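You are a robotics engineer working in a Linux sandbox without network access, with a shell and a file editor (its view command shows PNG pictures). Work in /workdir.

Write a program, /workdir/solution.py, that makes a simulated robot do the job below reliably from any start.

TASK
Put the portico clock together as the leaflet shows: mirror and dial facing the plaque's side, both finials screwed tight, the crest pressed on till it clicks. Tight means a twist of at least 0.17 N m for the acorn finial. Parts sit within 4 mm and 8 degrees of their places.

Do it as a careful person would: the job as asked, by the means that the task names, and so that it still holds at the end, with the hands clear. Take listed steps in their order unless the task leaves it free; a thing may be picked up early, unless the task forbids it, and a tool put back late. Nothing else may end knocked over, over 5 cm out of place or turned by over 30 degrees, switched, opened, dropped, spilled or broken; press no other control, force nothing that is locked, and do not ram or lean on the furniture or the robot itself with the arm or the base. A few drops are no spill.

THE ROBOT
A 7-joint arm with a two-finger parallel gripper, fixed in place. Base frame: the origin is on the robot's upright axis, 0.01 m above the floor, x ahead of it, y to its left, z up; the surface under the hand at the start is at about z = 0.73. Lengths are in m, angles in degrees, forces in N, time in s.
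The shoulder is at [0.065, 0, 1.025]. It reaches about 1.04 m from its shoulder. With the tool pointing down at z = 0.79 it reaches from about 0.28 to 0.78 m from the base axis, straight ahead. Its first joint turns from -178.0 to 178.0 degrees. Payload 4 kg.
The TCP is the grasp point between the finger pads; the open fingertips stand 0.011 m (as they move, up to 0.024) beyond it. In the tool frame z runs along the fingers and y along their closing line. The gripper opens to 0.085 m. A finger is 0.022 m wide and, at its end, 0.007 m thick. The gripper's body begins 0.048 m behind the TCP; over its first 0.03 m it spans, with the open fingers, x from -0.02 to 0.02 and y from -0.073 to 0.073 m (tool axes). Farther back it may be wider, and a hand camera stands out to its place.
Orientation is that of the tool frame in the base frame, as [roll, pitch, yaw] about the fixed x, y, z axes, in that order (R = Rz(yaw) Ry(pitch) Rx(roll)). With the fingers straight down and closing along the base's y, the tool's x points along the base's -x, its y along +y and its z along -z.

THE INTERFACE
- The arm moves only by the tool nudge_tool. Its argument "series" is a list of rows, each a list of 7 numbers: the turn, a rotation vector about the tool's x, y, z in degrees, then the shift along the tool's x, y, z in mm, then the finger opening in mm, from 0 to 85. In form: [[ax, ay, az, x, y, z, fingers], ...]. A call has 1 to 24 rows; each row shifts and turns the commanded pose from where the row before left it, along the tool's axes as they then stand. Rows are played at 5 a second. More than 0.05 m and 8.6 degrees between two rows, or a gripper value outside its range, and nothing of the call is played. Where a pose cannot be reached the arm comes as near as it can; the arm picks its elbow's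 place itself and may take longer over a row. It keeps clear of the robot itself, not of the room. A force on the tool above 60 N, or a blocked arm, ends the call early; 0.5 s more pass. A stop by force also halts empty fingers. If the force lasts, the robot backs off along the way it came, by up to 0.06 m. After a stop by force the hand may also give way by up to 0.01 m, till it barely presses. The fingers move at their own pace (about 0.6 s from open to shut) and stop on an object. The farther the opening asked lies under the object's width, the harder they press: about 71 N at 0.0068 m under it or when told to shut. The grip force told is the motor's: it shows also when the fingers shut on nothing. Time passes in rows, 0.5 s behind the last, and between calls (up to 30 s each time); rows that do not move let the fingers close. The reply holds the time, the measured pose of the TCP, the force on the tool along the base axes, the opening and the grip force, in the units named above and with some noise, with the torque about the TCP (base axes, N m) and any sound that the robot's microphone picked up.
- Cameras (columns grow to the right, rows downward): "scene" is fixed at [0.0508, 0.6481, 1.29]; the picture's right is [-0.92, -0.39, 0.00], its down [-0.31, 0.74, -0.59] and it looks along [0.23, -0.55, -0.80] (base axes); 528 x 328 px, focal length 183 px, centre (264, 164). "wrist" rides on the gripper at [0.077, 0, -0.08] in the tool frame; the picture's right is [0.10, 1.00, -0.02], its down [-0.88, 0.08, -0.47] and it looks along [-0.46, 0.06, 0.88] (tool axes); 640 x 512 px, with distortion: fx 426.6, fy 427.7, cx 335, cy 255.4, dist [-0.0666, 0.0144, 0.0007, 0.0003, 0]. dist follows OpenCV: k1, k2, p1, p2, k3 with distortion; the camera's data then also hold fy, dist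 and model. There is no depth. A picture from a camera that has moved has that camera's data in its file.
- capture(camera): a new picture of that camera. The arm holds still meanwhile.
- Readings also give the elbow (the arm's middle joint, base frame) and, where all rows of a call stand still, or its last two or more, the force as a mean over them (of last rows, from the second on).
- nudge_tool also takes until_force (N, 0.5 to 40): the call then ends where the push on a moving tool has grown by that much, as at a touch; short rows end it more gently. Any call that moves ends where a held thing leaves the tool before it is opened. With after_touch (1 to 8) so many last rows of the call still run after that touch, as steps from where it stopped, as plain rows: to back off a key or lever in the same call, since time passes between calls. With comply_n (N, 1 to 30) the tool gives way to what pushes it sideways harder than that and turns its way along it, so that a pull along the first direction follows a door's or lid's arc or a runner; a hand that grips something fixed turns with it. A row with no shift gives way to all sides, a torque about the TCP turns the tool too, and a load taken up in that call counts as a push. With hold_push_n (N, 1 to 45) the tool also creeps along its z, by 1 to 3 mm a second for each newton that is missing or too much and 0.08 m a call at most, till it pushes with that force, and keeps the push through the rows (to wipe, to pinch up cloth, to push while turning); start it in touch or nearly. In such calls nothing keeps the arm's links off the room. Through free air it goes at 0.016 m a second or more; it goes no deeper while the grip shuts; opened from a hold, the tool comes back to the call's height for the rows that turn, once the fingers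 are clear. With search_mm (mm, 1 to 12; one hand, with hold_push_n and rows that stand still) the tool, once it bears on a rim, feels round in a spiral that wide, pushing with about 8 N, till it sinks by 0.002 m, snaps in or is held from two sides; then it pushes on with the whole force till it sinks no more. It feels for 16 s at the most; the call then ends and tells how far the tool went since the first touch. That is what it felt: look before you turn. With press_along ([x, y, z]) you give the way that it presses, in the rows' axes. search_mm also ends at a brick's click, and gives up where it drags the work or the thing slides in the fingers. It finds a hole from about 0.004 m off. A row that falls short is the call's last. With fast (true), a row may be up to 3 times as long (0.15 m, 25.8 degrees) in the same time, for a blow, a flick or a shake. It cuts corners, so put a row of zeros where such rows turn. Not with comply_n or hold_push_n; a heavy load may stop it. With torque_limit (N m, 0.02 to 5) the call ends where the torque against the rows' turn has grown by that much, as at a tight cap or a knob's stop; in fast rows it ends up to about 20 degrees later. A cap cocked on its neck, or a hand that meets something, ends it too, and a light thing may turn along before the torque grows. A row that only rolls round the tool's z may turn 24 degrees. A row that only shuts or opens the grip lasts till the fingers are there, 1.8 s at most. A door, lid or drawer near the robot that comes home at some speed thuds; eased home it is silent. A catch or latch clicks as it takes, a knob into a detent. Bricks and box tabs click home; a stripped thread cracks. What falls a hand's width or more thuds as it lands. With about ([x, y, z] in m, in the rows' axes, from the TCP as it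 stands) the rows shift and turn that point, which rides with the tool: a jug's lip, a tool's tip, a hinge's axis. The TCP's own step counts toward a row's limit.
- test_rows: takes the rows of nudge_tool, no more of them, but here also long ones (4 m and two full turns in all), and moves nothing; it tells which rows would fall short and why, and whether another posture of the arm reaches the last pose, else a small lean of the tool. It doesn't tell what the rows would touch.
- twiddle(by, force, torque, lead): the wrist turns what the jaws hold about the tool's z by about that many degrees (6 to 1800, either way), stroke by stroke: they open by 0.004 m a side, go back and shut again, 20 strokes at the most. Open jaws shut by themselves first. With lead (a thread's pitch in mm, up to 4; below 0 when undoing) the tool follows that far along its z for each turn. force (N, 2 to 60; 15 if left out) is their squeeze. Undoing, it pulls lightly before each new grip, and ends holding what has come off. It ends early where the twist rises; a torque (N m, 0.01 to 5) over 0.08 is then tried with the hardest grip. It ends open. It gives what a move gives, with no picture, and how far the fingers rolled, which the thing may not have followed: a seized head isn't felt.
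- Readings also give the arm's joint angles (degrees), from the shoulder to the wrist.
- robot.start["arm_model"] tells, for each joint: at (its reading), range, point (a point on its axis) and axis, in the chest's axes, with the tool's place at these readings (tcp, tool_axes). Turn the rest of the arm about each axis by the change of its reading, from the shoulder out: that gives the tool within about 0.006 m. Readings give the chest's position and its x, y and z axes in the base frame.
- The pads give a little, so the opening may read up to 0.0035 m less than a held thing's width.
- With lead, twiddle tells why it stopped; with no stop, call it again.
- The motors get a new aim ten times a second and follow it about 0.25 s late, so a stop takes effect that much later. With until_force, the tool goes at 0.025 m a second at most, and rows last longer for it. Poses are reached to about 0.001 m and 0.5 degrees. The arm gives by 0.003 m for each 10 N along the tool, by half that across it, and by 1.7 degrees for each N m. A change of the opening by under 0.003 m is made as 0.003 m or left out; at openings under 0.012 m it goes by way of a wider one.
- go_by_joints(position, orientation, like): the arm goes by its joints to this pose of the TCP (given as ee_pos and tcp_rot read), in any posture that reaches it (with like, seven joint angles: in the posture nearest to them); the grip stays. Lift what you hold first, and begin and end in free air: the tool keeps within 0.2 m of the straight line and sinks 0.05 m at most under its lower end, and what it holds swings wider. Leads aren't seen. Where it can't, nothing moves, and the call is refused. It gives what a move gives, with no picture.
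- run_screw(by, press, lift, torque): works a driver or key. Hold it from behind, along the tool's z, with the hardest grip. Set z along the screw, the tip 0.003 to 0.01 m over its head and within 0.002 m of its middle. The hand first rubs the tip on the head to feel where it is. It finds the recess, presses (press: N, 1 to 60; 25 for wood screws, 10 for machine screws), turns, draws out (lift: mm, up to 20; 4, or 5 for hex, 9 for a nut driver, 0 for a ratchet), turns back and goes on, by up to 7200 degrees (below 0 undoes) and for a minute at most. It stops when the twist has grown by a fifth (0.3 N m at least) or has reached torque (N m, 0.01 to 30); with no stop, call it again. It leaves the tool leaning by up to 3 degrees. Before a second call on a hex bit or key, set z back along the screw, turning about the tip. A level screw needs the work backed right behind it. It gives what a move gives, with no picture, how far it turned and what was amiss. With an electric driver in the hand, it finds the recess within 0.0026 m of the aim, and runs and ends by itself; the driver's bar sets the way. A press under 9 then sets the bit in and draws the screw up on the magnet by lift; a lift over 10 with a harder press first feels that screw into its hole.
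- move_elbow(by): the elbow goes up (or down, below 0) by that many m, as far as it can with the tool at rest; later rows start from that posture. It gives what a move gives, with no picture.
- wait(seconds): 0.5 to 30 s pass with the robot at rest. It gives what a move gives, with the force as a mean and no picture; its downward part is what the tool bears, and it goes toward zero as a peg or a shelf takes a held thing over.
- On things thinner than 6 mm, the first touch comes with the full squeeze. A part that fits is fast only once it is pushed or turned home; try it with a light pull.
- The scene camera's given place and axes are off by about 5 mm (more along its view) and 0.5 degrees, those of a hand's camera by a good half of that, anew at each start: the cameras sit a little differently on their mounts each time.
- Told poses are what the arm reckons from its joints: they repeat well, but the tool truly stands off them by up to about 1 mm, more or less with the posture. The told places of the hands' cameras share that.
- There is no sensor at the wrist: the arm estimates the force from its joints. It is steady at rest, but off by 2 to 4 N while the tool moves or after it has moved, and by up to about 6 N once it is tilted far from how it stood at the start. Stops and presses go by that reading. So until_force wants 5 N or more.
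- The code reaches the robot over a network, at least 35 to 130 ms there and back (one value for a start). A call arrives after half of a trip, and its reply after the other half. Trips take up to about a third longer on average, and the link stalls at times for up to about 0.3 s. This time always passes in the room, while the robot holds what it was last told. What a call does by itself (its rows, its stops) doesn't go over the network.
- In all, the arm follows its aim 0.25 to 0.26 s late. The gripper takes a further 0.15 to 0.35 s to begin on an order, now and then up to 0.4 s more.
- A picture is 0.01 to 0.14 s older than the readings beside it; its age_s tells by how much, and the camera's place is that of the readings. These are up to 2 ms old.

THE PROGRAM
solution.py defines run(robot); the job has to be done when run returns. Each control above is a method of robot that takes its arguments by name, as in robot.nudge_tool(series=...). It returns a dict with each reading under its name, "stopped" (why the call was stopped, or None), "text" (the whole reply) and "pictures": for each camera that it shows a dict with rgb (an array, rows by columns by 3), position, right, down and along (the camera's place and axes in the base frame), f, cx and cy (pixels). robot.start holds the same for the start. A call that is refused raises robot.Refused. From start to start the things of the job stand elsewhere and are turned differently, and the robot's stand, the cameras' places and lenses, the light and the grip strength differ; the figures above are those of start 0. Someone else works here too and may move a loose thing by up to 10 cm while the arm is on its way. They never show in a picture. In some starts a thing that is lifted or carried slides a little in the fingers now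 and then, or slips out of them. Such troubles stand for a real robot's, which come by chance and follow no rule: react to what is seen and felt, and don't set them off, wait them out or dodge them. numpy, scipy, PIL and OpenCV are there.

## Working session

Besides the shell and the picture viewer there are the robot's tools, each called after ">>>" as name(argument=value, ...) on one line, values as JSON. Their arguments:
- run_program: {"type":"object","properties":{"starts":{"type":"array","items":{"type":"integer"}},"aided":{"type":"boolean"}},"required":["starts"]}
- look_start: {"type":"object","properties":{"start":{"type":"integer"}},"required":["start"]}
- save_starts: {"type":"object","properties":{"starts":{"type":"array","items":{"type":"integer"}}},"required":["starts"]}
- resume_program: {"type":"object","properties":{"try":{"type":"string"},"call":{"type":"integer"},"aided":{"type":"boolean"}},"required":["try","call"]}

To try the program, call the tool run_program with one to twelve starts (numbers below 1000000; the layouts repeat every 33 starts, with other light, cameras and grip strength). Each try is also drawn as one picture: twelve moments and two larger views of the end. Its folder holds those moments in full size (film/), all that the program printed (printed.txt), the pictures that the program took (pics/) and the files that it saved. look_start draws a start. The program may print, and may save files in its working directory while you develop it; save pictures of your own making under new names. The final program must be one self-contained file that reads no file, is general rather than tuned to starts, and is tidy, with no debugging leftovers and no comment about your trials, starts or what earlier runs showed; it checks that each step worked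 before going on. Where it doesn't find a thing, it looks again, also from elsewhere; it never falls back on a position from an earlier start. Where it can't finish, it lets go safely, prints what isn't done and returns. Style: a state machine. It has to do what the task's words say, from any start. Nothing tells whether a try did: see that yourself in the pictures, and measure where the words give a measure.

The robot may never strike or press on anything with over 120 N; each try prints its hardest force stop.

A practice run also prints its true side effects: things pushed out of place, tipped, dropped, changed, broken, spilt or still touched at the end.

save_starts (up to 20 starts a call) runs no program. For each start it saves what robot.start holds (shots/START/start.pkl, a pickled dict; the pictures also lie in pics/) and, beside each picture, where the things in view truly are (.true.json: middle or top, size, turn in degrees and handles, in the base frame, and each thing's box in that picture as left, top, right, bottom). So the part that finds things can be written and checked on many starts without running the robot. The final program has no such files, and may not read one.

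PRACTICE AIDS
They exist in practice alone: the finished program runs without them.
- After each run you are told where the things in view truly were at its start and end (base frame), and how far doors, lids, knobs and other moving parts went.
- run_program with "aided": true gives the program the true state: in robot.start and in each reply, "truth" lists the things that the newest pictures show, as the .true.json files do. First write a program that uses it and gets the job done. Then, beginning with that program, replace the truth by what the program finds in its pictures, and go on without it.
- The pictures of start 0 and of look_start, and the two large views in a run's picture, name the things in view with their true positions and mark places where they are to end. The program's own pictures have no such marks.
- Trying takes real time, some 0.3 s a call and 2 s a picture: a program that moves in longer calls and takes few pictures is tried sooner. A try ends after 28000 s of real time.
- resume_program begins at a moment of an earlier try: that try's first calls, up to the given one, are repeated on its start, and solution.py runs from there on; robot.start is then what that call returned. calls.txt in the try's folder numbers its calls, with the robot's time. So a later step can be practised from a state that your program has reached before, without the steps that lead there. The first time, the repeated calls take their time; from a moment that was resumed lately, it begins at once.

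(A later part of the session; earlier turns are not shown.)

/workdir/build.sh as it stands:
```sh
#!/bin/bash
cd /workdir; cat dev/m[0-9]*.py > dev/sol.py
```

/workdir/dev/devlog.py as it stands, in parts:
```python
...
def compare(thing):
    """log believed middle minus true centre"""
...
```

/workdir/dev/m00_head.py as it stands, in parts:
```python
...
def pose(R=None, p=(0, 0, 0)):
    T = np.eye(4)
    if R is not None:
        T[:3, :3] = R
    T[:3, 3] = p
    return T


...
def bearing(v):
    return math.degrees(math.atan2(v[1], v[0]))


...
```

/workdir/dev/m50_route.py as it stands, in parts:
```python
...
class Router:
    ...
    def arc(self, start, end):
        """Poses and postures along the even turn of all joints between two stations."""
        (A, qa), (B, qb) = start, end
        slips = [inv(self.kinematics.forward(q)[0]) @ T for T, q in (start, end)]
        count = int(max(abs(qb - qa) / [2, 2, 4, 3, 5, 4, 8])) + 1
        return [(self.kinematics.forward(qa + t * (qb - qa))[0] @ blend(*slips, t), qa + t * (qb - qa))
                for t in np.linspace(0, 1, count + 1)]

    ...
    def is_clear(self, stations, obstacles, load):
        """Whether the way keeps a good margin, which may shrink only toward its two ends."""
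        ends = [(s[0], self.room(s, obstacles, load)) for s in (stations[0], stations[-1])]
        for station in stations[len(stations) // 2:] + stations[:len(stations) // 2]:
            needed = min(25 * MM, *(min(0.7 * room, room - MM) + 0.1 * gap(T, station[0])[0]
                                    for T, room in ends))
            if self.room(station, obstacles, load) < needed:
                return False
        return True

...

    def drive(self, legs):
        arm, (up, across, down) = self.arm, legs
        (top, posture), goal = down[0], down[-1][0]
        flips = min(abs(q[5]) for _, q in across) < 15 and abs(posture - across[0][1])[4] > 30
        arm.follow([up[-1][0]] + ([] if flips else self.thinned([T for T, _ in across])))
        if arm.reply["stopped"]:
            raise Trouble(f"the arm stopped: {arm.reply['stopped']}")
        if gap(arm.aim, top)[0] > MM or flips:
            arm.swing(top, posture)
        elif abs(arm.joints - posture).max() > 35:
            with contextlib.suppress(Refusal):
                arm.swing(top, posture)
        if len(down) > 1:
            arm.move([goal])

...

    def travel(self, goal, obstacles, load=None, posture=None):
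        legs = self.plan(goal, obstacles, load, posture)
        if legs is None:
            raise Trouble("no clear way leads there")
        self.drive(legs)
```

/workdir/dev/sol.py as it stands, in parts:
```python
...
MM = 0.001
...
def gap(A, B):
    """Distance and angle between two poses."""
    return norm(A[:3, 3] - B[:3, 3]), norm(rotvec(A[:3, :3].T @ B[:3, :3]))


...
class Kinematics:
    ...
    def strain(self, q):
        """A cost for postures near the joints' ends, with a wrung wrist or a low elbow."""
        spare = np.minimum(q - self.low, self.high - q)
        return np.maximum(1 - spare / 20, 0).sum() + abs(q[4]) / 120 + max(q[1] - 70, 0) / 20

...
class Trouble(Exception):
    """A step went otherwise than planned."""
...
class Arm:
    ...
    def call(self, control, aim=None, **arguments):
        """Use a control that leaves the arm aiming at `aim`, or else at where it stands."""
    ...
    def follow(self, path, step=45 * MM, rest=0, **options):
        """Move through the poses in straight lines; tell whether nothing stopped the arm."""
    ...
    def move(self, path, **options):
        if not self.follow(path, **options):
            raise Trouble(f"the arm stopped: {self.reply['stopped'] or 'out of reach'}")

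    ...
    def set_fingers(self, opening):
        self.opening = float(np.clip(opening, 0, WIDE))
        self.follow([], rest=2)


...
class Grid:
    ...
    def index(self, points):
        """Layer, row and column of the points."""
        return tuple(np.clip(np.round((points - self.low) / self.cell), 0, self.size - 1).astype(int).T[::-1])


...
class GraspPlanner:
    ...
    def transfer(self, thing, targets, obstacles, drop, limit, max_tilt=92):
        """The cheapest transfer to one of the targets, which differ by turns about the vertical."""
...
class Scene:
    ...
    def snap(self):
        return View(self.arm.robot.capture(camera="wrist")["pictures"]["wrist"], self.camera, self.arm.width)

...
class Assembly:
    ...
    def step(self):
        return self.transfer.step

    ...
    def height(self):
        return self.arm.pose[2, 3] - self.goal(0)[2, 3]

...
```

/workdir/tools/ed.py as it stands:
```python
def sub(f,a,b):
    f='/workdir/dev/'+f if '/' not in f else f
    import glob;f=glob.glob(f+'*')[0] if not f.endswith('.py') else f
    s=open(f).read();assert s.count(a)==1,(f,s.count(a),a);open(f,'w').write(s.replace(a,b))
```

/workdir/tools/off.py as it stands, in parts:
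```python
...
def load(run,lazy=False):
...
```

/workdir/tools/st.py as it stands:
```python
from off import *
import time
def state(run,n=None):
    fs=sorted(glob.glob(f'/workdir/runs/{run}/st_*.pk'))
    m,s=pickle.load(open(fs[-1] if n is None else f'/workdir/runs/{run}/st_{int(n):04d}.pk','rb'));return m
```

>>> run_program(starts=[10,12,14,2], aided=true)

```text
start 10: the program ran to its end; ended at 465 s after 228 calls; force stops 0; side effects: none; picture: runs/011_start10/film.png
truly, at the start (base frame, m): clock plinth middle [0.411, 0.36, 0.829], turned 118.0 degrees; round column base middle [0.487, 0.386, 0.757], turned 110.0 degrees; alabaster column middle [0.241, 0.375, 0.788], turned 53.0 degrees; square capital middle [0.139, 0.403, 0.757], turned -11.0 degrees; round column base middle [0.703, 0.043, 0.757], turned -149.0 degrees; alabaster column middle [0.414, 0.148, 0.788], turned -141.0 degrees; square capital middle [0.594, 0.004, 0.757], turned -67.0 degrees; clock bridge middle [0.508, 0.458, 0.763], turned -51.0 degrees; clock mirror middle [0.267, 0.585, 0.816], turned 147.0 degrees; blue urn middle [0.212, 0.458, 0.777], turned 10.0 degrees; clock drum middle [0.514, 0.112, 0.801], turned 115.0 degrees; acorn finial middle [0.238, 0.513, 0.76], turned -10.0 degrees; acorn finial middle [0.452, 0.162, 0.76], turned -95.0 degrees; pine cone crest middle [0.597, 0.109, 0.76], turned 21.0 degrees; mirror holder middle [0.299, 0.564, 0.767], turned -33.0 degrees; bridge rest middle [0.323, 0.234, 0.757], turned -50.0 degrees
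truly, at the end (base frame, m): clock plinth middle [0.41, 0.36, 0.829], turned 118.0 degrees; round column base middle [0.444, 0.296, 0.788], turned 95.0 degrees; alabaster column middle [0.376, 0.423, 0.833], turned 57.0 degrees; square capital middle [0.444, 0.296, 0.879], turned 29.0 degrees; round column base middle [0.376, 0.424, 0.788], turned 50.0 degrees; alabaster column middle [0.444, 0.296, 0.833], turned 175.0 degrees; square capital middle [0.524, 0.197, 0.757], turned -70.0 degrees; clock bridge middle [0.508, 0.458, 0.763], turned -51.0 degrees; clock mirror middle [0.392, 0.351, 0.832], turned 118.0 degrees; blue urn middle [0.425, 0.368, 0.808], turned 14.0 degrees; clock drum middle [0.514, 0.112, 0.801], turned 115.0 degrees; acorn finial middle [0.238, 0.513, 0.76], turned -10.0 degrees; acorn finial middle [0.45, 0.162, 0.76], turned -140.0 degrees; pine cone crest middle [0.597, 0.109, 0.76], turned 21.0 degrees; movement holder middle [0.684, 0.187, 0.764], turned -38.0 degrees; bridge rest middle [0.323, 0.234, 0.757], turned -50.0 degrees
", line 1253, in travel
    self.drive(legs)
    ~~~~~~~~~~^^^^^^
  File "/workdir/dev/sol.py", line 1230, in drive
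    raise Trouble(f"the arm stopped: {arm.reply['stopped']}")
sol.Trouble: the arm stopped: stopped in row 12: the held thing left the tool; the commanded pose is now the measured one

start 12: the program ran to its end; ended at 150 s after 65 calls; force stops 0; side effects: the hand isn't clear of portico urn; picture: runs/011_start12/film.png
truly, at the start (base frame, m): clock plinth middle [0.378, 0.367, 0.821], turned -45.0 degrees; round column base middle [0.088, 0.489, 0.744], turned -51.0 degrees; alabaster column middle [-0.028, 0.552, 0.777], turned -2.0 degrees; square capital middle [0.378, 0.198, 0.744], turned -70.0 degrees; round column base middle [0.603, 0.203, 0.744], turned 92.0 degrees; alabaster column middle [0.526, 0.162, 0.777], turned 119.0 degrees; square capital middle [0.316, 0.753, 0.744], turned 157.0 degrees; clock bridge middle [0.239, 0.271, 0.763], turned 138.0 degrees; clock mirror middle [0.127, 0.638, 0.808], turned 140.0 degrees; blue urn middle [0.161, 0.453, 0.765], turned -53.0 degrees; clock drum middle [0.533, 0.444, 0.807], turned -112.0 degrees; acorn finial middle [0.419, 0.498, 0.746], turned 134.0 degrees; acorn finial middle [0.603, 0.091, 0.747], turned 24.0 degrees; bridge rest middle [0.235, 0.293, 0.742], turned -27.0 degrees; mirror holder middle [0.159, 0.611, 0.754], turned -40.0 degrees
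truly, at the end (base frame, m): clock plinth middle [0.378, 0.367, 0.821], turned -45.0 degrees; round column base middle [0.088, 0.489, 0.744], turned -51.0 degrees; alabaster column middle [-0.028, 0.552, 0.777], turned -2.0 degrees; square capital middle [0.378, 0.198, 0.744], turned -70.0 degrees; round column base middle [0.603, 0.203, 0.744], turned 92.0 degrees; alabaster column middle [0.526, 0.162, 0.777], turned 119.0 degrees; square capital middle [0.316, 0.753, 0.744], turned 157.0 degrees; clock bridge middle [0.239, 0.271, 0.763], turned 138.0 degrees; blue urn middle [0.16, 0.454, 0.765], turned -46.0 degrees; clock drum middle [0.533, 0.444, 0.807], turned -112.0 degrees; acorn finial middle [0.603, 0.091, 0.747], turned 24.0 degrees; mirror holder middle [0.159, 0.611, 0.754], turned -40.0 degrees; bridge rest middle [0.235, 0.293, 0.742], turned -27.0 degrees
~~~~^^^^^^^^^^^^^^^^^^^^^^^^^^^^^^^^^^^^^^^^^^^^^
  File "/workdir/dev/sol.py", line 216, in move
    raise Trouble(f"the arm stopped: {self.reply['stopped'] or 'out of reach'}")
sol.Trouble: the arm stopped: stopped in row 4: the held thing left the tool; the commanded pose is now the measured one

start 14: the program ran to its end; ended at 647 s after 317 calls; force stops 0; side effects: none; picture: runs/011_start14/film.png
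truly, at the start (base frame, m): clock plinth middle [0.395, 0.433, 0.813], turned -52.0 degrees; round column base middle [0.15, 0.39, 0.741], turned -157.0 degrees; alabaster column middle [0.026, 0.483, 0.772], turned -159.0 degrees; square capital middle [0.304, 0.554, 0.741], turned 131.0 degrees; round column base middle [0.542, 0.121, 0.741], turned 178.0 degrees; alabaster column middle [0.49, 0.502, 0.772], turned -10.0 degrees; square capital middle [0.614, 0.262, 0.741], turned -113.0 degrees; clock bridge middle [0.363, 0.281, 0.758], turned 122.0 degrees; clock mirror middle [0.158, 0.683, 0.801], turned 166.0 degrees; blue urn middle [0.193, 0.435, 0.76], turned -105.0 degrees; clock drum middle [0.696, 0.209, 0.785], turned -61.0 degrees; acorn finial middle [0.156, 0.538, 0.743], turned -140.0 degrees; acorn finial middle [0.448, 0.588, 0.743], turned -12.0 degrees; pine cone crest middle [0.382, 0.635, 0.743], turned -70.0 degrees
truly, at the end (base frame, m): clock plinth middle [0.395, 0.433, 0.813], turned -52.0 degrees; round column base middle [0.349, 0.491, 0.772], turned -87.0 degrees; square capital middle [0.44, 0.375, 0.865], turned 38.0 degrees; round column base middle [0.44, 0.375, 0.772], turned 166.0 degrees; alabaster column middle [0.441, 0.375, 0.818], turned 17.0 degrees; clock bridge middle [0.394, 0.433, 0.886], turned 128.0 degrees; clock mirror middle [0.41, 0.446, 0.816], turned -52.0 degrees; blue urn middle [0.381, 0.422, 0.793], turned 105.0 degrees; clock drum middle [0.696, 0.209, 0.785], turned -61.0 degrees; acorn finial middle [0.156, 0.538, 0.743], turned -140.0 degrees; acorn finial middle [0.52, 0.211, 0.75], turned -96.0 degrees; pine cone crest middle [0.382, 0.635, 0.743], turned -70.0 degrees; bridge rest middle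 [0.297, 0.331, 0.74], turned -46.0 degrees; movement holder middle [0.66, 0.403, 0.747], turned -46.0 degrees
^^^^^^^^^^^^^^^^^^^^^^^^^^^^^^^^^^^
              like=joints.tolist())
              ^^^^^^^^^^^^^^^^^^^^^
  File "/workdir/dev/sol.py", line 190, in call
    raise Refusal(f"{control} was refused: {refusal}") from refusal
sol.Refusal: go_by_joints was refused: it found no way there; nothing moved

start 2: the program ran to its end; ended at 396 s after 173 calls; force stops 0; side effects: the hand isn't clear of portico plinth; picture: runs/011_start2/film.png
truly, at the start (base frame, m): clock plinth middle [0.628, 0.391, 0.823], turned -138.0 degrees; alabaster column middle [0.278, 0.56, 0.783], turned -148.0 degrees; square capital middle [0.364, 0.553, 0.753], turned 113.0 degrees; round column base middle [0.803, 0.257, 0.753], turned -80.0 degrees; alabaster column middle [0.681, 0.011, 0.783], turned 124.0 degrees; square capital middle [0.608, 0.226, 0.753], turned -142.0 degrees; clock bridge middle [0.436, 0.332, 0.77], turned -60.0 degrees; clock mirror middle [0.399, 0.601, 0.811], turned 135.0 degrees; blue urn middle [0.322, 0.511, 0.772], turned 46.0 degrees; clock drum middle [0.559, 0.084, 0.796], turned -88.0 degrees; acorn finial middle [0.599, 0.51, 0.756], turned -105.0 degrees; acorn finial middle [0.661, 0.15, 0.756], turned 101.0 degrees; pine cone crest middle [0.5, 0.162, 0.755], turned 162.0 degrees
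truly, at the end (base frame, m): clock plinth middle [0.54, 0.334, 0.823], turned -123.0 degrees; round column base middle [0.595, 0.38, 0.783], turned 117.0 degrees; alabaster column middle [0.278, 0.56, 0.783], turned -148.0 degrees; round column base middle [0.803, 0.257, 0.753], turned -80.0 degrees; alabaster column middle [0.681, 0.011, 0.783], turned 124.0 degrees; clock bridge middle [0.16, 0.66, 0.758], turned 81.0 degrees; clock mirror middle [0.599, 0.275, 0.771], turned -133.0 degrees; blue urn middle [0.526, 0.344, 0.803], turned 33.0 degrees; clock drum middle [0.559, 0.084, 0.796], turned -88.0 degrees; acorn finial middle [0.661, 0.15, 0.756], turned 101.0 degrees; pine cone crest middle [0.5, 0.162, 0.755], turned 162.0 degrees; bridge rest middle [0.415, 0.3, 0.753], turned -83.0 degrees; mirror holder middle [0.445, 0.583, 0.763], turned -52.0 degrees; leaflet middle [0.859, 0.546, 0.871], turned -49.0 degrees; movement holder middle [0.78, 0.112, 0.76], turned -87.0 degrees
kdir/dev/sol.py", line 960, in __init__
    for layer, laid in enumerate(self.layers(views, images)):
                       ~~~~~~~~~^^^^^^^^^^^^^^^^^^^^^^^^^^^^
  File "/workdir/dev/sol.py", line 892, in layers
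    camera = views[0].camera
             ~~~~~^^^
IndexError: list index out of range
```

```bash
cd /workdir; L(){ grep -v capture runs/011_start$1/log.txt | sed '/^Traceback/,$d' | sed 's/; the commanded pose.*//; s/the force on the tool changed by as much as was asked/force/' | tail -$2 | cut -c1-190; echo; }; L 10 7; L 12 8; L 14 7; grep -h "PLAN\|^grip\|slip\|BLOCK\|seated" runs/011_start2/log.txt | cut -c1-90; grep -A7 "== slide" runs/011_start2/log.txt | grep -v capture | cut -c1-170; sed -n '/PLAN mirror/,$p' runs/011_start2/log.txt | grep "truth\|found"
```

```text
  #225 nudge2  t460.3/479 p[0.5949,0.004,0.7752] F[-0.41,0.4,-1.78] w31.2/51 q[17,50,29,88,-29,50,-44] 
load planar [ 0.6  0.  -0. ] 0.71
grip 31.4 31.2 50.9 [0.9,-0.8,0.3,-0.2,0.0,-0.2]
   truth capital [0.8, -1.1, 0.6] tilt 0.2 0 yaw -66.8 -67.0 
  #227 nudge4  t461.8/481 p[0.5941,0.0044,0.8059] F[-1.8,-0.2,-2.8] w31.2/51 q[18,48,30,87,-28,53,-46] 
== carry @227 cpu95
  #228 nudge18  t464.9/484 p[0.5299,0.2488,0.9483] F[0.4,-0.1,-1.4] w19.2/0 q[41,36,23,77,-14,70,-35] heard: thud | stopped in row 12: the held thing left the tool

standoff [ 0.3 -0.2  0. ] 0.72 0.9
  #61 nudge9 {'until_force': 10} t145.0/161 p[0.1608,0.4528,0.7946] F[0.5,0.2,0.0] w41.2/0 q[76,40,-1,102,1,39,2] 
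  #62 nudge4 {'until_force': 8} t146.4/162 p[0.1611,0.454,0.7874] F[0.5,0.2,0.0] w41.2/0 q[76,40,-1,102,1,38,2] 
  #63 nudge2  t147.9/163 p[0.161,0.4539,0.7874] F[0.59,0.09,0.12] w27.2/58 q[76,40,-1,102,1,38,2] 
load planar [ 0.2  0.2 -0. ] 0.71
grip 27.3 27.2 57.9 [0.9,-0.2,-0.2,0.1,0.0,0.3]
   truth urn [0.1, 0.1, -1.4] tilt 0.1 1 yaw -145.0 -53.0 
  #65 nudge4  t149.6/165 p[0.1613,0.4536,0.8179] F[-0.2,0.1,-1.6] w15.2/0 q[76,37,-1,101,1,42,2] stopped in row 4: the held thing left the tool

== release @312 cpu101
  #313 nudge2  t643.0/612 p[0.5136,0.1943,0.7541] F[0.43,0.11,1.01] w36.7/0 q[-14,70,-2,117,80,-69,7] 
  #314 nudge4  t644.4/613 p[0.4968,0.15,0.7709] F[0.8,0.6,-1.2] w36.7/0 q[-20,67,1,119,87,-71,6] 
== choose @315 cpu101
PLAN finial ('finial', True, [1.4, 0.0, 0.0, 0.0, 0.9])
  #316 nudge3  t646.4/615 p[0.4965,0.1492,0.8646] F[0.7,-0.1,-2.2] w36.7/0 q[-19,52,1,124,91,-71,-5] 
  REFUSED go_by_joints it found no way there; nothing moved

PLAN urn ('bridge', False, [0.3, 7.1, 0.0, 0.1, 0.0])
PLAN urn ('bridge', False, [0.3, 7.1, 0.0, 0.1, 0.0])
grip 23.1 23.099999999999998 40.6 [0.4,0.0,-0.2,0.0,-0.4,-0.1]
slip [0.1,0.1,-0.2,0.0,0.1,0.0] 0.66
seated at 0.3
PLAN urn ('plinth', False, [2.9, 20.0, 20.0, 0.8, 0.8])
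grip 19.3 19.599999999999998 40.8 [-0.7,-0.5,0.0,-0.1,0.0,-0.1]
PLAN urn ('urn', True, [0.5, 0.0, 0.0, 0.0, 0.0])
PLAN urn ('urn', True, [0.5, 0.0, 0.0, 0.0, 0.0])
grip 25.0 24.0 39.8 [-0.0,-0.7,0.4,-0.0,0.1,0.0]
slip [-0.2,0.1,-0.1,0.0,-0.4,0.0] 0.47
BLOCKED at -0.0
seated at 0.1
PLAN mirror ('mirror', True, [0.4, 0.0, 0.0, 0.4, 0.0])
PLAN mirror ('mirror', True, [0.4, 0.0, 0.0, 0.3, 0.0])
grip 5.6 5.6 38.5 [-0.4,-0.1,0.1,-0.0,-0.1,-0.2]
slip [-0.2,-0.0,0.1,0.0,-0.0,0.0] 0.78
BLOCKED at 1.3
seated at 14.7
PLAN base ('base', True, [5.9, 40.0, 40.0, 1.1, 2.0])
PLAN base ('base', True, [6.1, 30.0, 30.0, 0.5, 3.2])
grip 33.3 33.7 39.7 [0.2,-0.6,-0.3,-0.1,-0.1,0.1]
slip [-0.0,-0.0,0.0,0.0,-0.2,0.0] 0.66
BLOCKED at -1.5
seated at 11.5
PLAN base ('base', True, [5.4, 30.0, 30.0, 0.2, 2.8])
== slide @83 cpu58
  #84 nudge22 {'until_force': 25} t198.7/214 p[0.5237,0.3481,0.8022] F[2.1,1.6,-0.3] w18.9/41 q[51,51,7,77,18,54,-105] 
== release @84 cpu58
  #85 nudge2  t200.1/215 p[0.5229,0.3475,0.8031] F[0.74,1.87,-0.3] w33.7/0 q[51,51,7,77,18,54,-105] 
  #86 nudge4  t201.4/216 p[0.5116,0.3603,0.8494] F[0.9,1.6,1.3] w33.7/0 q[52,48,6,74,18,61,-105] 
  #88 nudge13  t204.9/219 p[0.5422,0.3321,1.0338] F[-2.4,3.3,0.1] w33.7/0 q[38,40,8,51,-5,89,-117] 
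   truth mirror [-0.0, -0.2, 0.3] tilt 0.0 0 yaw 135.2 135.0 
   truth mirror [0.1, -0.4, 0.6] tilt 0.0 0 yaw 135.4 135.0 
   truth mirror [1.2, 0.2, 0.7] tilt 0.2 0 yaw -138.0 -138.0 
   truth plinth [-2.3, -4.3, 0.5] tilt 0.0 0 yaw -137.8 -124.0 
found at [1.5,-0.3,-0.8,-0.0,0.1,-0.1]
   truth mirror [-46.9, 41.0, 53.4] tilt 0.0 100 yaw -137.8 -133.0 
   truth base [0.2, -0.1, 0.1] tilt 0.0 0 yaw -13.5 -88.0 
   truth base [-0.2, -0.0, 0.1] tilt 0.2 0 yaw -14.5 -88.0 
   truth base [0.2, 0.9, 1.4] tilt 0.0 1 yaw -153.0 134.0 
   truth plinth [-2.3, -4.3, 0.5] tilt 0.0 0 yaw -137.8 -124.0 
found at [42.2,-0.3,69.3,-0.2,-0.6,-0.0]
   truth base [-3.4, -1.4, -0.8] tilt 0.0 0 yaw -152.8 117.0 
```

View /workdir/runs/011_start2/film.png

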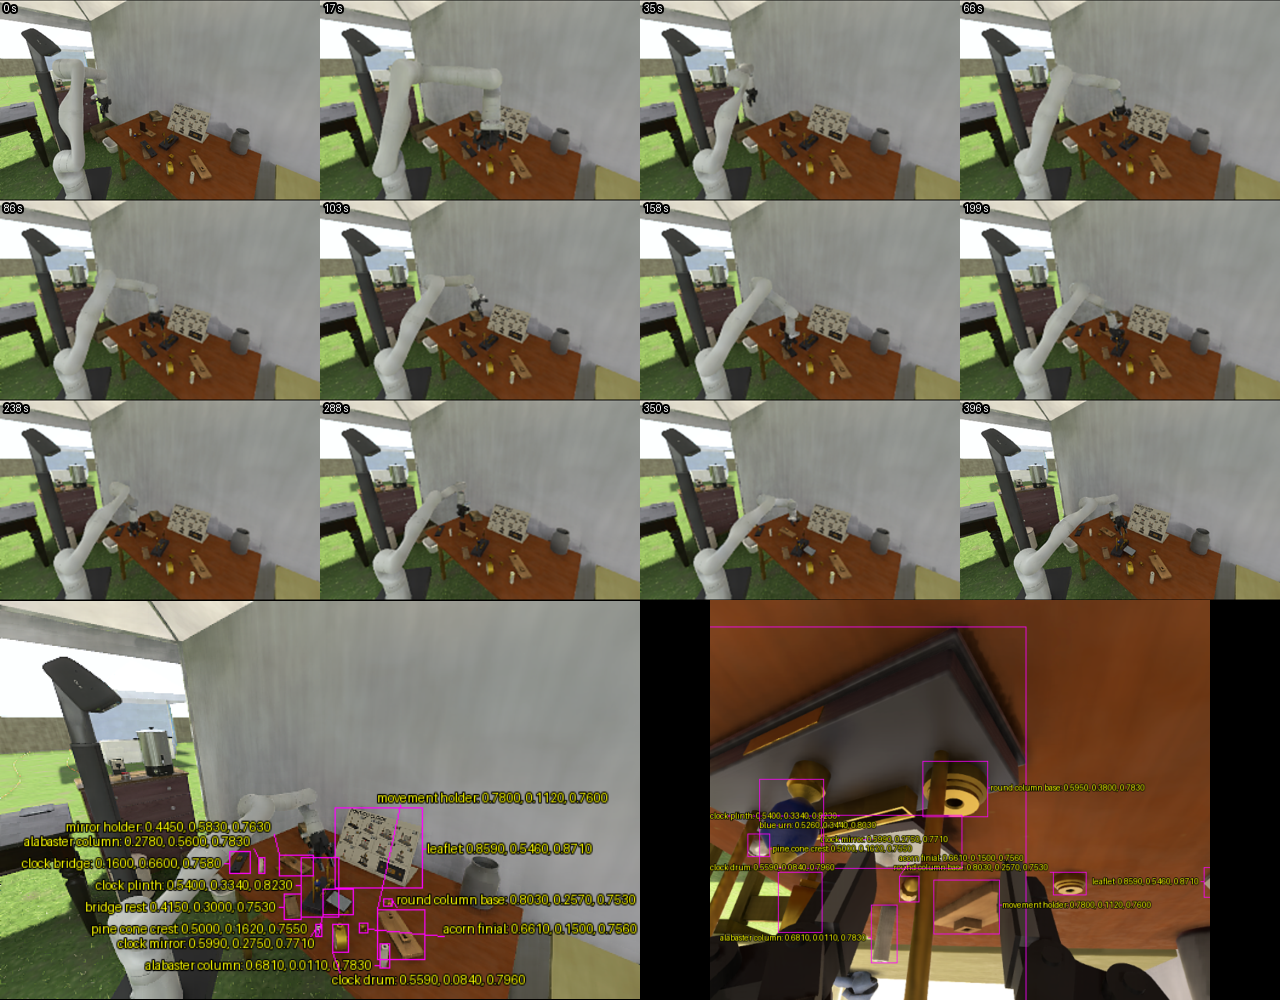

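```bash
cd /workdir/tools; python - <<'EOF'
from st import *
m=state('011_start2',83);print(bearing(m.transfer.grasp.pose[:3,1]))
from ed import sub
s=open('/workdir/dev/m50_route.py').read()
a=s.index('    def drive(');b=s.index('    def travel(')
s=s[:a]+'''    def drive(self, legs, step=45 * MM):
        arm, (up, across, down) = self.arm, legs
        (top, posture), goal = down[0], down[-1][0]
        flips = min(abs(q[5]) for _, q in across) < 15 and abs(posture - across[0][1])[4] > 30
        arm.follow([up[-1][0]] + ([] if flips else self.thinned([T for T, _ in across], step)), step)
        if arm.reply["stopped"]:
            raise Trouble(f"the arm stopped: {arm.reply['stopped']}")
        if gap(arm.aim, top)[0] > MM or flips:
            self.swing(top, posture)
        elif abs(arm.joints - posture).max() > 35:
            with contextlib.suppress(Refusal):
                self.swing(top, posture)
        if len(down) > 1:
            arm.move([goal], step=step)

    def swing(self, T, posture):
        """Go by the joints, in stages that end with the wrist well bent."""
        stations = self.arc((self.arm.aim, self.arm.joints), (T, posture))
        for station, q in stations[:-1]:
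            if abs(q - self.arm.joints)[:6].max() > 45 and abs(q - posture)[:6].max() > 15 and abs(q[5]) > 12:
                with contextlib.suppress(Refusal):
                    self.arm.swing(station, q)
        self.arm.swing(T, posture)

    @staticmethod
    def thinned(poses, step):
        """As few of the poses as give rows of at most one step."""
        kept = [poses[0]]
        for T, following in itertools.pairwise(poses[1:]):
            distance, angle = gap(kept[-1], following)
            if distance > step - MM or angle > 8.3:
                kept.append(T)
        return kept[1:] + poses[-1:]

'''+s[b:]
s=s.replace('        self.drive(legs)\n','        self.drive(legs, 45 * MM if load is None else 28 * MM)\n').replace('[2, 2, 4, 3, 5, 4, 8]','[1.2, 1.5, 4, 2.5, 4, 3, 4]')
s=s.replace("for station in stations[len(stations) // 2:] + stations[:len(stations) // 2]:","for station in stations[len(stations) // 2:] + stations[:len(stations) // 2]:")
open('/workdir/dev/m50_route.py','w').write(s)
sub('m10','''        return np.maximum(1 - spare / 20, 0).sum() + abs(q[4]) / 120 + max(q[1] - 70, 0) / 20''','''        wrung = abs(q[4]) / 120 + 0.6 * (q[5] < 0)
        return np.maximum(1 - spare / 20, 0).sum() + wrung + max(q[1] - 70, 0) / 20''')
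EOF
cd ..; ./build.sh; echo "011_start14 315" > resume.txt; tail -3 runs/011_start14/calls.txt
```

```text
-1.2722218725854067e-14
314 644.4 s nudge_tool
315 644.6 s capture
316 646.4 s nudge_tool
```

>>> resume_program(try="011_start14", call=315, aided=true)

```text
start 14: the program ran to its end; ended at 892 s after 74 calls; force stops 0; side effects: none; picture: runs/012_start14/film.png
truly, at the start (base frame, m): clock plinth middle [0.395, 0.433, 0.813], turned -52.0 degrees; round column base middle [0.15, 0.39, 0.741], turned -157.0 degrees; alabaster column middle [0.026, 0.483, 0.772], turned -159.0 degrees; square capital middle [0.304, 0.554, 0.741], turned 131.0 degrees; round column base middle [0.542, 0.121, 0.741], turned 178.0 degrees; alabaster column middle [0.49, 0.502, 0.772], turned -10.0 degrees; square capital middle [0.614, 0.262, 0.741], turned -113.0 degrees; clock bridge middle [0.363, 0.281, 0.758], turned 122.0 degrees; clock mirror middle [0.158, 0.683, 0.801], turned 166.0 degrees; blue urn middle [0.193, 0.435, 0.76], turned -105.0 degrees; clock drum middle [0.696, 0.209, 0.785], turned -61.0 degrees; acorn finial middle [0.156, 0.538, 0.743], turned -140.0 degrees; acorn finial middle [0.448, 0.588, 0.743], turned -12.0 degrees; pine cone crest middle [0.382, 0.635, 0.743], turned -70.0 degrees
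truly, at the end (base frame, m): clock plinth middle [0.394, 0.433, 0.813], turned -52.0 degrees; round column base middle [0.348, 0.491, 0.772], turned -87.0 degrees; alabaster column middle [0.348, 0.49, 0.818], turned 98.0 degrees; round column base middle [0.439, 0.375, 0.772], turned 166.0 degrees; alabaster column middle [0.44, 0.374, 0.818], turned 17.0 degrees; clock bridge middle [0.394, 0.433, 0.886], turned 128.0 degrees; clock mirror middle [0.41, 0.446, 0.816], turned -52.0 degrees; blue urn middle [0.38, 0.422, 0.793], turned 105.0 degrees; clock drum middle [0.696, 0.209, 0.785], turned -61.0 degrees; acorn finial middle [0.44, 0.375, 0.907], turned -79.0 degrees; acorn finial middle [0.349, 0.491, 0.907], turned 106.0 degrees; pine cone crest middle [0.382, 0.635, 0.743], turned -70.0 degrees; bridge rest middle [0.297, 0.331, 0.74], turned -46.0 degrees; movement holder middle [0.66, 0.403, 0.747], turned -46.0 degrees; leaflet middle [0.566, 0.706, 0.864], turned -39.0 degrees; mirror holder middle [0.196, 0.673, 0.75], turned -14.0 degrees
kdir/dev/sol.py", line 961, in __init__
    for layer, laid in enumerate(self.layers(views, images)):
                       ~~~~~~~~~^^^^^^^^^^^^^^^^^^^^^^^^^^^^
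  File "/workdir/dev/sol.py", line 893, in layers
    camera = views[0].camera
             ~~~~~^^^
IndexError: list index out of range
```

```bash
cd /workdir; cat > L.sh <<'EOF'
#!/bin/bash
grep -v capture /workdir/runs/$1/log.txt | sed '/^Traceback/,$d' | sed 's/; the commanded pose[^|]*//; s/the force on the tool changed by as much as was asked/force/; s/until_force/uf/; s/ t[0-9.]*\/[0-9]* / /'
EOF
chmod +x L.sh; ./L.sh 012_start14 | head -9 | cut -c1-150; ./L.sh 012_start14 | sed -n '/^grip/p;/== insert/,/== choose/p' | cut -c1-330;  ./L.sh 012_start14 | tail -2
```

```text
== choose @315 cpu1
PLAN finial ('finial', True, [1.4, 0.0, 0.0, 0.0, 0.9])
  #316 nudge3  p[0.4961,0.1492,0.8643] F[0.9,-0.1,-1.9] w36.7/0 q[-20,52,1,124,91,-71,-5] 
  #317 go_by  p[0.5994,0.155,0.8365] F[1.0,-0.3,-0.3] w36.7/0 q[5,37,-1,121,46,-24,-39] 
  #318 go_by  p[0.4623,0.2237,0.8644] F[1.0,-0.4,-0.1] w36.7/0 q[30,24,0,120,8,16,-73] 
  #320 nudge22  p[0.4452,0.2088,0.9048] F[1.2,-0.3,-1.3] w36.7/0 q[44,27,-14,120,66,51,6] 
  #321 nudge2  p[0.4446,0.2091,0.8543] F[1.7,-1.0,0.3] w36.7/0 q[46,34,-12,122,75,48,-6] 
   truth finial [-0.3, -0.6, -0.5] tilt 0.0 0 yaw -41.0 -96.0 
== choose @322 cpu2
grip 22.9 23.099999999999998 43.8 [0.5,-0.4,-0.2,0.1,0.1,0.2]
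== insert @333 cpu3
  #334 nudge3 {'uf': 8} p[0.3484,0.4918,0.9307] F[1.2,0.0,0.2] w23.1/44 q[49,42,-21,68,15,72,-17] 
  #335 nudge3 {'uf': 8} p[0.3478,0.4903,0.927] F[1.2,-0.2,-0.3] w23.1/43 q[49,42,-21,69,15,71,-17] 
err [-0.8,-0.1,-0.5,-0.0,-0.0,0.2]
  #336 nudge11 {'uf': 6} p[0.3485,0.4909,0.9214] F[0.8,-0.1,-0.2] w23.1/44 q[49,43,-21,69,15,71,-17] stopped in row 7: force
BLOCKED at -1.1
== screw @337 cpu3
  #338 twidd {'by': 1800,'torque': 0.25,'lead': 1.25} p[0.3486,0.491,0.9188] F[0.41,-0.53,0.36] w34.8/0 q[73,43,28,70,-20,72,-172] fingers rolled: 900.0 | strokes: 6
screwed to 6.0
   truth finial [-0.3, 0.3, -0.1] tilt 0.5 0 yaw 158.2 106.0 
== release @339 cpu3
  #340 nudge2  p[0.3486,0.491,0.9188] F[0.43,-0.46,0.38] w38.1/0 q[73,43,28,70,-20,72,-172] 
  #341 nudge4  p[0.3496,0.4909,0.9689] F[0.8,-0.5,-1.0] w38.1/0 q[73,41,29,65,-19,79,-174] 
clock 0.59 [-0.5,0.1,0.0,0.0,0.0,-0.0]
   truth finial [-1.0, 0.0, -6.0] tilt 0.0 0 yaw -21.8 106.0 
== choose @342 cpu3
grip 22.9 23.099999999999998 44.3 [0.9,-0.1,-0.5,0.3,-0.3,-0.2]
grip 22.9 22.8 44.2 [-0.5,0.3,-0.8,-0.2,0.3,-0.1]
== insert @380 cpu8
  #381 nudge4 {'uf': 8} p[0.4392,0.3742,0.9318] F[0.9,-0.8,1.0] w22.8/43 q[34,37,-19,78,12,67,-16] 
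  #382 nudge3 {'uf': 8} p[0.4388,0.3746,0.926] F[0.8,-1.0,0.9] w22.8/44 q[34,37,-19,78,12,66,-16] 
err [0.2,-0.4,1.0,-0.0,-0.1,0.1]
  #383 nudge9 {'uf': 6} p[0.4392,0.3743,0.9218] F[0.2,-0.8,0.6] w22.8/44 q[34,38,-19,79,12,66,-16] stopped in row 5: force
BLOCKED at -1.2
== screw @384 cpu8
  #385 twidd {'by': 1800,'torque': 0.25,'lead': 1.25} p[0.4397,0.3749,0.9191] F[0.24,-0.79,-0.7] w34.3/0 q[69,41,43,80,-28,70,-176] fingers rolled: 910.0 | strokes: 6
screwed to 5.8
   truth finial [-0.7, -0.3, -0.3] tilt 1.1 0 yaw 12.8 -79.0 
== release @386 cpu8
  #387 nudge2  p[0.4397,0.3749,0.9191] F[0.26,-0.76,-0.73] w37.6/0 q[69,41,43,80,-28,70,-176] 
  #388 nudge4  p[0.4392,0.375,0.969] F[0.8,-0.1,-0.8] w37.6/0 q[71,40,48,75,-28,78,-176] 
clock 0.55 [-0.6,0.3,0.0,0.0,0.0,-0.0]
   truth finial [-0.7, 0.0, -6.0] tilt 0.0 0 yaw -156.9 -79.0 
== choose @389 cpu9
== choose @389 cpu9
PLAN drum ('drum', True, [0.0, 0.0, 0.0, 0.0, 0.0])
```

```bash
cd /workdir; sed -n '20,25p' runs/012_start14/calls.txt; cat > /workdir/exp.py <<'EOF'
for i in range(5):
    r=arm.call("twiddle",by=1800,torque=.25,lead=1.25)
    if i==0: log(r['text'],[k for k in r])
    log('stopped:',r['stopped'],r['moment'],'h',m.height()/MM)
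    scene.snap();compare(m.load.at(arm.pose))
EOF
echo "012_start14 337 /workdir/exp.py" > resume.txt
```

```text
20 35.9 s nudge_tool
21 36.1 s capture
22 37.9 s nudge_tool
23 40.4 s go_by_joints
24 40.5 s capture
25 42.3 s nudge_tool
```

>>> resume_program(try="012_start14", call=337, aided=true)

```text
start 14: the program ran to its end; ended at 890 s after 10 calls; force stops 0; side effects: the hand isn't clear of portico plinth; picture: runs/013_start14/film.png
truly, at the start (base frame, m): clock plinth middle [0.395, 0.433, 0.813], turned -52.0 degrees; round column base middle [0.15, 0.39, 0.741], turned -157.0 degrees; alabaster column middle [0.026, 0.483, 0.772], turned -159.0 degrees; square capital middle [0.304, 0.554, 0.741], turned 131.0 degrees; round column base middle [0.542, 0.121, 0.741], turned 178.0 degrees; alabaster column middle [0.49, 0.502, 0.772], turned -10.0 degrees; square capital middle [0.614, 0.262, 0.741], turned -113.0 degrees; clock bridge middle [0.363, 0.281, 0.758], turned 122.0 degrees; clock mirror middle [0.158, 0.683, 0.801], turned 166.0 degrees; blue urn middle [0.193, 0.435, 0.76], turned -105.0 degrees; clock drum middle [0.696, 0.209, 0.785], turned -61.0 degrees; acorn finial middle [0.156, 0.538, 0.743], turned -140.0 degrees; acorn finial middle [0.448, 0.588, 0.743], turned -12.0 degrees; pine cone crest middle [0.382, 0.635, 0.743], turned -70.0 degrees
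truly, at the end (base frame, m): clock plinth middle [0.394, 0.433, 0.813], turned -52.0 degrees; round column base middle [0.348, 0.491, 0.772], turned -87.0 degrees; clock bridge middle [0.394, 0.433, 0.886], turned 128.0 degrees; clock mirror middle [0.41, 0.446, 0.816], turned -52.0 degrees; clock drum middle [0.696, 0.209, 0.785], turned -61.0 degrees; acorn finial middle [0.156, 0.538, 0.743], turned -140.0 degrees; acorn finial middle [0.349, 0.491, 0.903], turned 176.0 degrees; pine cone crest middle [0.382, 0.635, 0.743], turned -70.0 degrees; bridge rest middle [0.297, 0.331, 0.74], turned -46.0 degrees; mirror holder middle [0.196, 0.673, 0.75], turned -14.0 degrees; leaflet middle [0.566, 0.706, 0.864], turned -39.0 degrees; movement holder middle [0.66, 0.403, 0.747], turned -46.0 degrees
```

```bash
cd /workdir; ./L.sh 013_start14 | cut -c1-400
```

```text
  #338 twidd {'by': 1800,'torque': 0.25,'lead': 1.25} p[0.3483,0.4905,0.9181] F[0.15,-0.96,-0.03] w34.8/0 q[74,43,28,70,-20,72,-172] fingers rolled: 900.0 | strokes: 6
time_s: 744.3
ee_pos: [0.3483, 0.4905, 0.9181]
tcp_rot: [-180.0, -0.5, -126.7]
contact_force: [0.1, -0.9, 0.0]
mean force: [0.15, -0.96, -0.03]
moment: [0.26, -0.08, -0.11]
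grip_width: 0.0348
grasp_force: 0.1
joint angles: [73.7, 43.0, 28.1, 70.4, -19.8, 71.8, -172.4]
elbow: [0.1469, 0.2759, 1.3311]
chest position: [0.0001, -0.0, 1.0247]
chest axes: [[1.0, 0.0, 0.0], [0.0, 1.0, 0.0], [0.0, 0.0, 1.0]]
fingers rolled: 900.0
strokes: 6 ['stopped', 'text', 'time_s', 'ee_pos', 'tcp_rot', 'contact_force', 'mean force', 'moment', 'grip_width', 'grasp_force', 'joint angles', 'elbow', 'chest position', 'chest axes', 'fingers rolled', 'strokes', 'truth', 'pictures']
stopped: None [0.26, -0.08, -0.11] h 5.288770085039363
   truth finial [-0.6, -0.3, -0.8] tilt 0.5 0 yaw 158.3 107.0 
  #340 twidd {'by': 1800,'torque': 0.25,'lead': 1.25} p[0.3482,0.4905,0.9148] F[0.87,-0.12,-0.13] w34.8/0 q[74,43,30,72,-21,71,-171] fingers rolled: 900.0 | strokes: 6
stopped: None [0.15, 0.05, -0.01] h 1.988770085039282
   truth finial [-0.7, -0.1, -1.1] tilt 0.5 0 yaw 158.0 -72.0 
  #342 twidd {'by': 1800,'torque': 0.25,'lead': 1.25} p[0.3487,0.4907,0.9138] F[0.12,0.46,-0.69] w35.2/0 q[58,41,-1,71,0,68,-58] fingers rolled: 450.0 | strokes: 5 | stopped: the twist at the wrist rose to the torque asked for
stopped: the twist at the wrist rose to the torque asked for [0.0, -0.09, -0.02] h 0.9887700850392811
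   truth finial [-0.8, -0.3, -1.1] tilt 0.7 0 yaw -74.1 -178.0 
  #344 twidd {'by': 1800,'torque': 0.25,'lead': 1.25} p[0.3487,0.4906,0.9138] F[1.29,-0.17,-0.71] w34.8/0 q[60,41,2,71,-2,68,-70] fingers rolled: 11.0 | strokes: 2 | stopped: the twist at the wrist rose to the torque asked for
stopped: the twist at the wrist rose to the torque asked for [0.01, 0.03, -0.21] h 0.9887700850392811
   truth finial [-0.8, -0.3, -1.1] tilt 0.7 0 yaw -87.7 178.0 
  #346 twidd {'by': 1800,'torque': 0.25,'lead': 1.25} p[0.3487,0.4905,0.9137] F[1.57,0.23,0.74] w34.3/0 q[62,41,6,71,-4,68,-83] fingers rolled: 8.0 | strokes: 2 | stopped: the twist at the wrist rose to the torque asked for
stopped: the twist at the wrist rose to the torque asked for [-0.05, 0.13, -0.16] h 0.8887700850392921
   truth finial [-0.7, -0.3, -1.2] tilt 0.6 0 yaw -101.8 176.0 
```

```bash
cd /workdir; cat > /workdir/exp.py <<'EOF'
def st(): scene.snap();compare(m.load.at(arm.pose))
arm.set_fingers(.04);arm.call('wait',seconds=3);st()
for i in range(2): arm.call("twiddle",by=1800,torque=.07,lead=1.25)
st()
for t in (.07,.12,.17,.21,.25,.3,.35,.42,.5,.7,1.0):
    r=arm.call("twiddle",by=720,torque=t,lead=1.25);st();compare(scene.clock)
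EOF
```

```text
(no output)
```

>>> resume_program(try="012_start14", call=337, aided=true)

```text
start 14: the program ran to its end; ended at 1097 s after 28 calls; force stops 0; side effects: the hand isn't clear of portico plinth; picture: runs/014_start14/film.png
truly, at the start (base frame, m): clock plinth middle [0.395, 0.433, 0.813], turned -52.0 degrees; round column base middle [0.15, 0.39, 0.741], turned -157.0 degrees; alabaster column middle [0.026, 0.483, 0.772], turned -159.0 degrees; square capital middle [0.304, 0.554, 0.741], turned 131.0 degrees; round column base middle [0.542, 0.121, 0.741], turned 178.0 degrees; alabaster column middle [0.49, 0.502, 0.772], turned -10.0 degrees; square capital middle [0.614, 0.262, 0.741], turned -113.0 degrees; clock bridge middle [0.363, 0.281, 0.758], turned 122.0 degrees; clock mirror middle [0.158, 0.683, 0.801], turned 166.0 degrees; blue urn middle [0.193, 0.435, 0.76], turned -105.0 degrees; clock drum middle [0.696, 0.209, 0.785], turned -61.0 degrees; acorn finial middle [0.156, 0.538, 0.743], turned -140.0 degrees; acorn finial middle [0.448, 0.588, 0.743], turned -12.0 degrees; pine cone crest middle [0.382, 0.635, 0.743], turned -70.0 degrees
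truly, at the end (base frame, m): clock plinth middle [0.394, 0.433, 0.813], turned -52.0 degrees; round column base middle [0.348, 0.491, 0.772], turned -87.0 degrees; alabaster column middle [0.348, 0.49, 0.818], turned 98.0 degrees; round column base middle [0.439, 0.375, 0.772], turned 166.0 degrees; alabaster column middle [0.44, 0.375, 0.818], turned 17.0 degrees; clock bridge middle [0.394, 0.433, 0.886], turned 128.0 degrees; clock mirror middle [0.41, 0.446, 0.816], turned -52.0 degrees; clock drum middle [0.696, 0.209, 0.785], turned -61.0 degrees; acorn finial middle [0.156, 0.538, 0.743], turned -140.0 degrees; acorn finial middle [0.349, 0.491, 0.903], turned 153.0 degrees; pine cone crest middle [0.382, 0.635, 0.743], turned -70.0 degrees; mirror holder middle [0.196, 0.673, 0.75], turned -14.0 degrees; leaflet middle [0.566, 0.706, 0.864], turned -39.0 degrees; movement holder middle [0.66, 0.403, 0.747], turned -46.0 degrees
```

```bash
cd /workdir; ./L.sh 014_start14 | sed 's/ F\[.*q\[[^]]*\]//; s/tilt .* yaw//; s/the twist at the wrist rose//' | cut -c1-200
```

```text
  #338 nudge2  p[0.3485,0.491,0.9214] 
  #339 wait {'seconds': 3} p[0.3485,0.491,0.9215] 
   truth finial [-0.7, -0.3, -0.4]  -22.0 -74.0 
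  #341 twidd {'by': 1800,'torque': 0.07,'lead': 1.25} p[0.3485,0.4906,0.919] fingers rolled: 900.0 | strokes: 6
  #342 twidd {'by': 1800,'torque': 0.07,'lead': 1.25} p[0.3488,0.4908,0.9161] fingers rolled: 900.0 | strokes: 6
   truth finial [-0.1, 0.3, 0.2]  157.5 -73.0 
  #344 twidd {'by': 720,'torque': 0.07,'lead': 1.25} p[0.3485,0.4908,0.9148] fingers rolled: 425.0 | strokes: 5 | stopped:  to the torque asked for
   truth finial [-0.9, -0.3, -0.1]  -56.1 -165.0 
   truth plinth [-0.1, -0.4, 0.6]  -51.8 -52.0 
  #346 twidd {'by': 720,'torque': 0.12,'lead': 1.25} p[0.3484,0.4909,0.9149] fingers rolled: 2.0 | strokes: 2 | stopped:  to the torque asked for
   truth finial [-1.0, -0.3, 0.0]  -63.3 -173.0 
   truth plinth [-0.1, -0.4, 0.6]  -51.8 -52.0 
  #348 twidd {'by': 720,'torque': 0.17,'lead': 1.25} p[0.3483,0.4909,0.9148] fingers rolled: 2.0 | strokes: 2 | stopped:  to the torque asked for
   truth finial [-1.1, -0.2, -0.1]  -67.6 -179.0 
   truth plinth [-0.1, -0.4, 0.6]  -51.8 -52.0 
  #350 twidd {'by': 720,'torque': 0.21,'lead': 1.25} p[0.3483,0.4908,0.9147] fingers rolled: 2.0 | strokes: 2 | stopped:  to the torque asked for
   truth finial [-1.1, -0.3, -0.2]  -72.1 175.0 
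   truth plinth [-0.1, -0.4, 0.6]  -51.8 -52.0 
  #352 twidd {'by': 720,'torque': 0.25,'lead': 1.25} p[0.3486,0.4909,0.9148] fingers rolled: 0.0 | strokes: 2 | stopped:  to the torque asked for
   truth finial [-0.8, -0.2, -0.1]  -72.2 168.0 
   truth plinth [-0.1, -0.4, 0.6]  -51.8 -52.0 
  #354 twidd {'by': 720,'torque': 0.3,'lead': 1.25} p[0.3489,0.4909,0.9148] fingers rolled: 1.0 | strokes: 2 | stopped:  to the torque asked for
   truth finial [-0.6, -0.2, -0.1]  -74.7 168.0 
   truth plinth [-0.1, -0.4, 0.6]  -51.8 -52.0 
  #356 twidd {'by': 720,'torque': 0.35,'lead': 1.25} p[0.3494,0.4909,0.9148] fingers rolled: 1.0 | strokes: 2 | stopped:  to the torque asked for
   truth finial [-0.1, -0.2, -0.1]  -76.6 168.0 
   truth plinth [-0.1, -0.4, 0.6]  -51.8 -52.0 
  #358 twidd {'by': 720,'torque': 0.42,'lead': 1.25} p[0.3492,0.4911,0.9146] fingers rolled: 31.0 | strokes: 2 | stopped:  to the torque asked for
   truth finial [-0.3, -0.1, -0.3]  -57.6 167.0 
   truth plinth [-0.1, -0.4, 0.6]  -51.8 -52.0 
  #360 twidd {'by': 720,'torque': 0.5,'lead': 1.25} p[0.3492,0.4916,0.915] fingers rolled: 141.0 | strokes: 4 | stopped:  to the torque asked for
   truth finial [-0.2, 0.2, 0.1]  -26.3 162.0 
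   truth plinth [-0.1, -0.4, 0.6]  -51.8 -52.0 
  #362 twidd {'by': 720,'torque': 0.7,'lead': 1.25} p[0.3493,0.4912,0.9146] fingers rolled: 553.0 | strokes: 6 | stopped:  to the torque asked for
   truth finial [-0.2, -0.0, -0.3]  -44.6 154.0 
   truth plinth [-0.1, -0.4, 0.6]  -51.8 -52.0 
  #364 twidd {'by': 720,'torque': 1.0,'lead': 1.25} p[0.348,0.4904,0.9145] fingers rolled: 340.0 | strokes: 6 | stopped: it turns too hard,or the strokes slip,at about 0.56 N m
   truth finial [-1.5, -0.9, -0.4]  -45.7 153.0 
   truth plinth [-0.1, -0.4, 0.6]  -51.8 -52.0 
```

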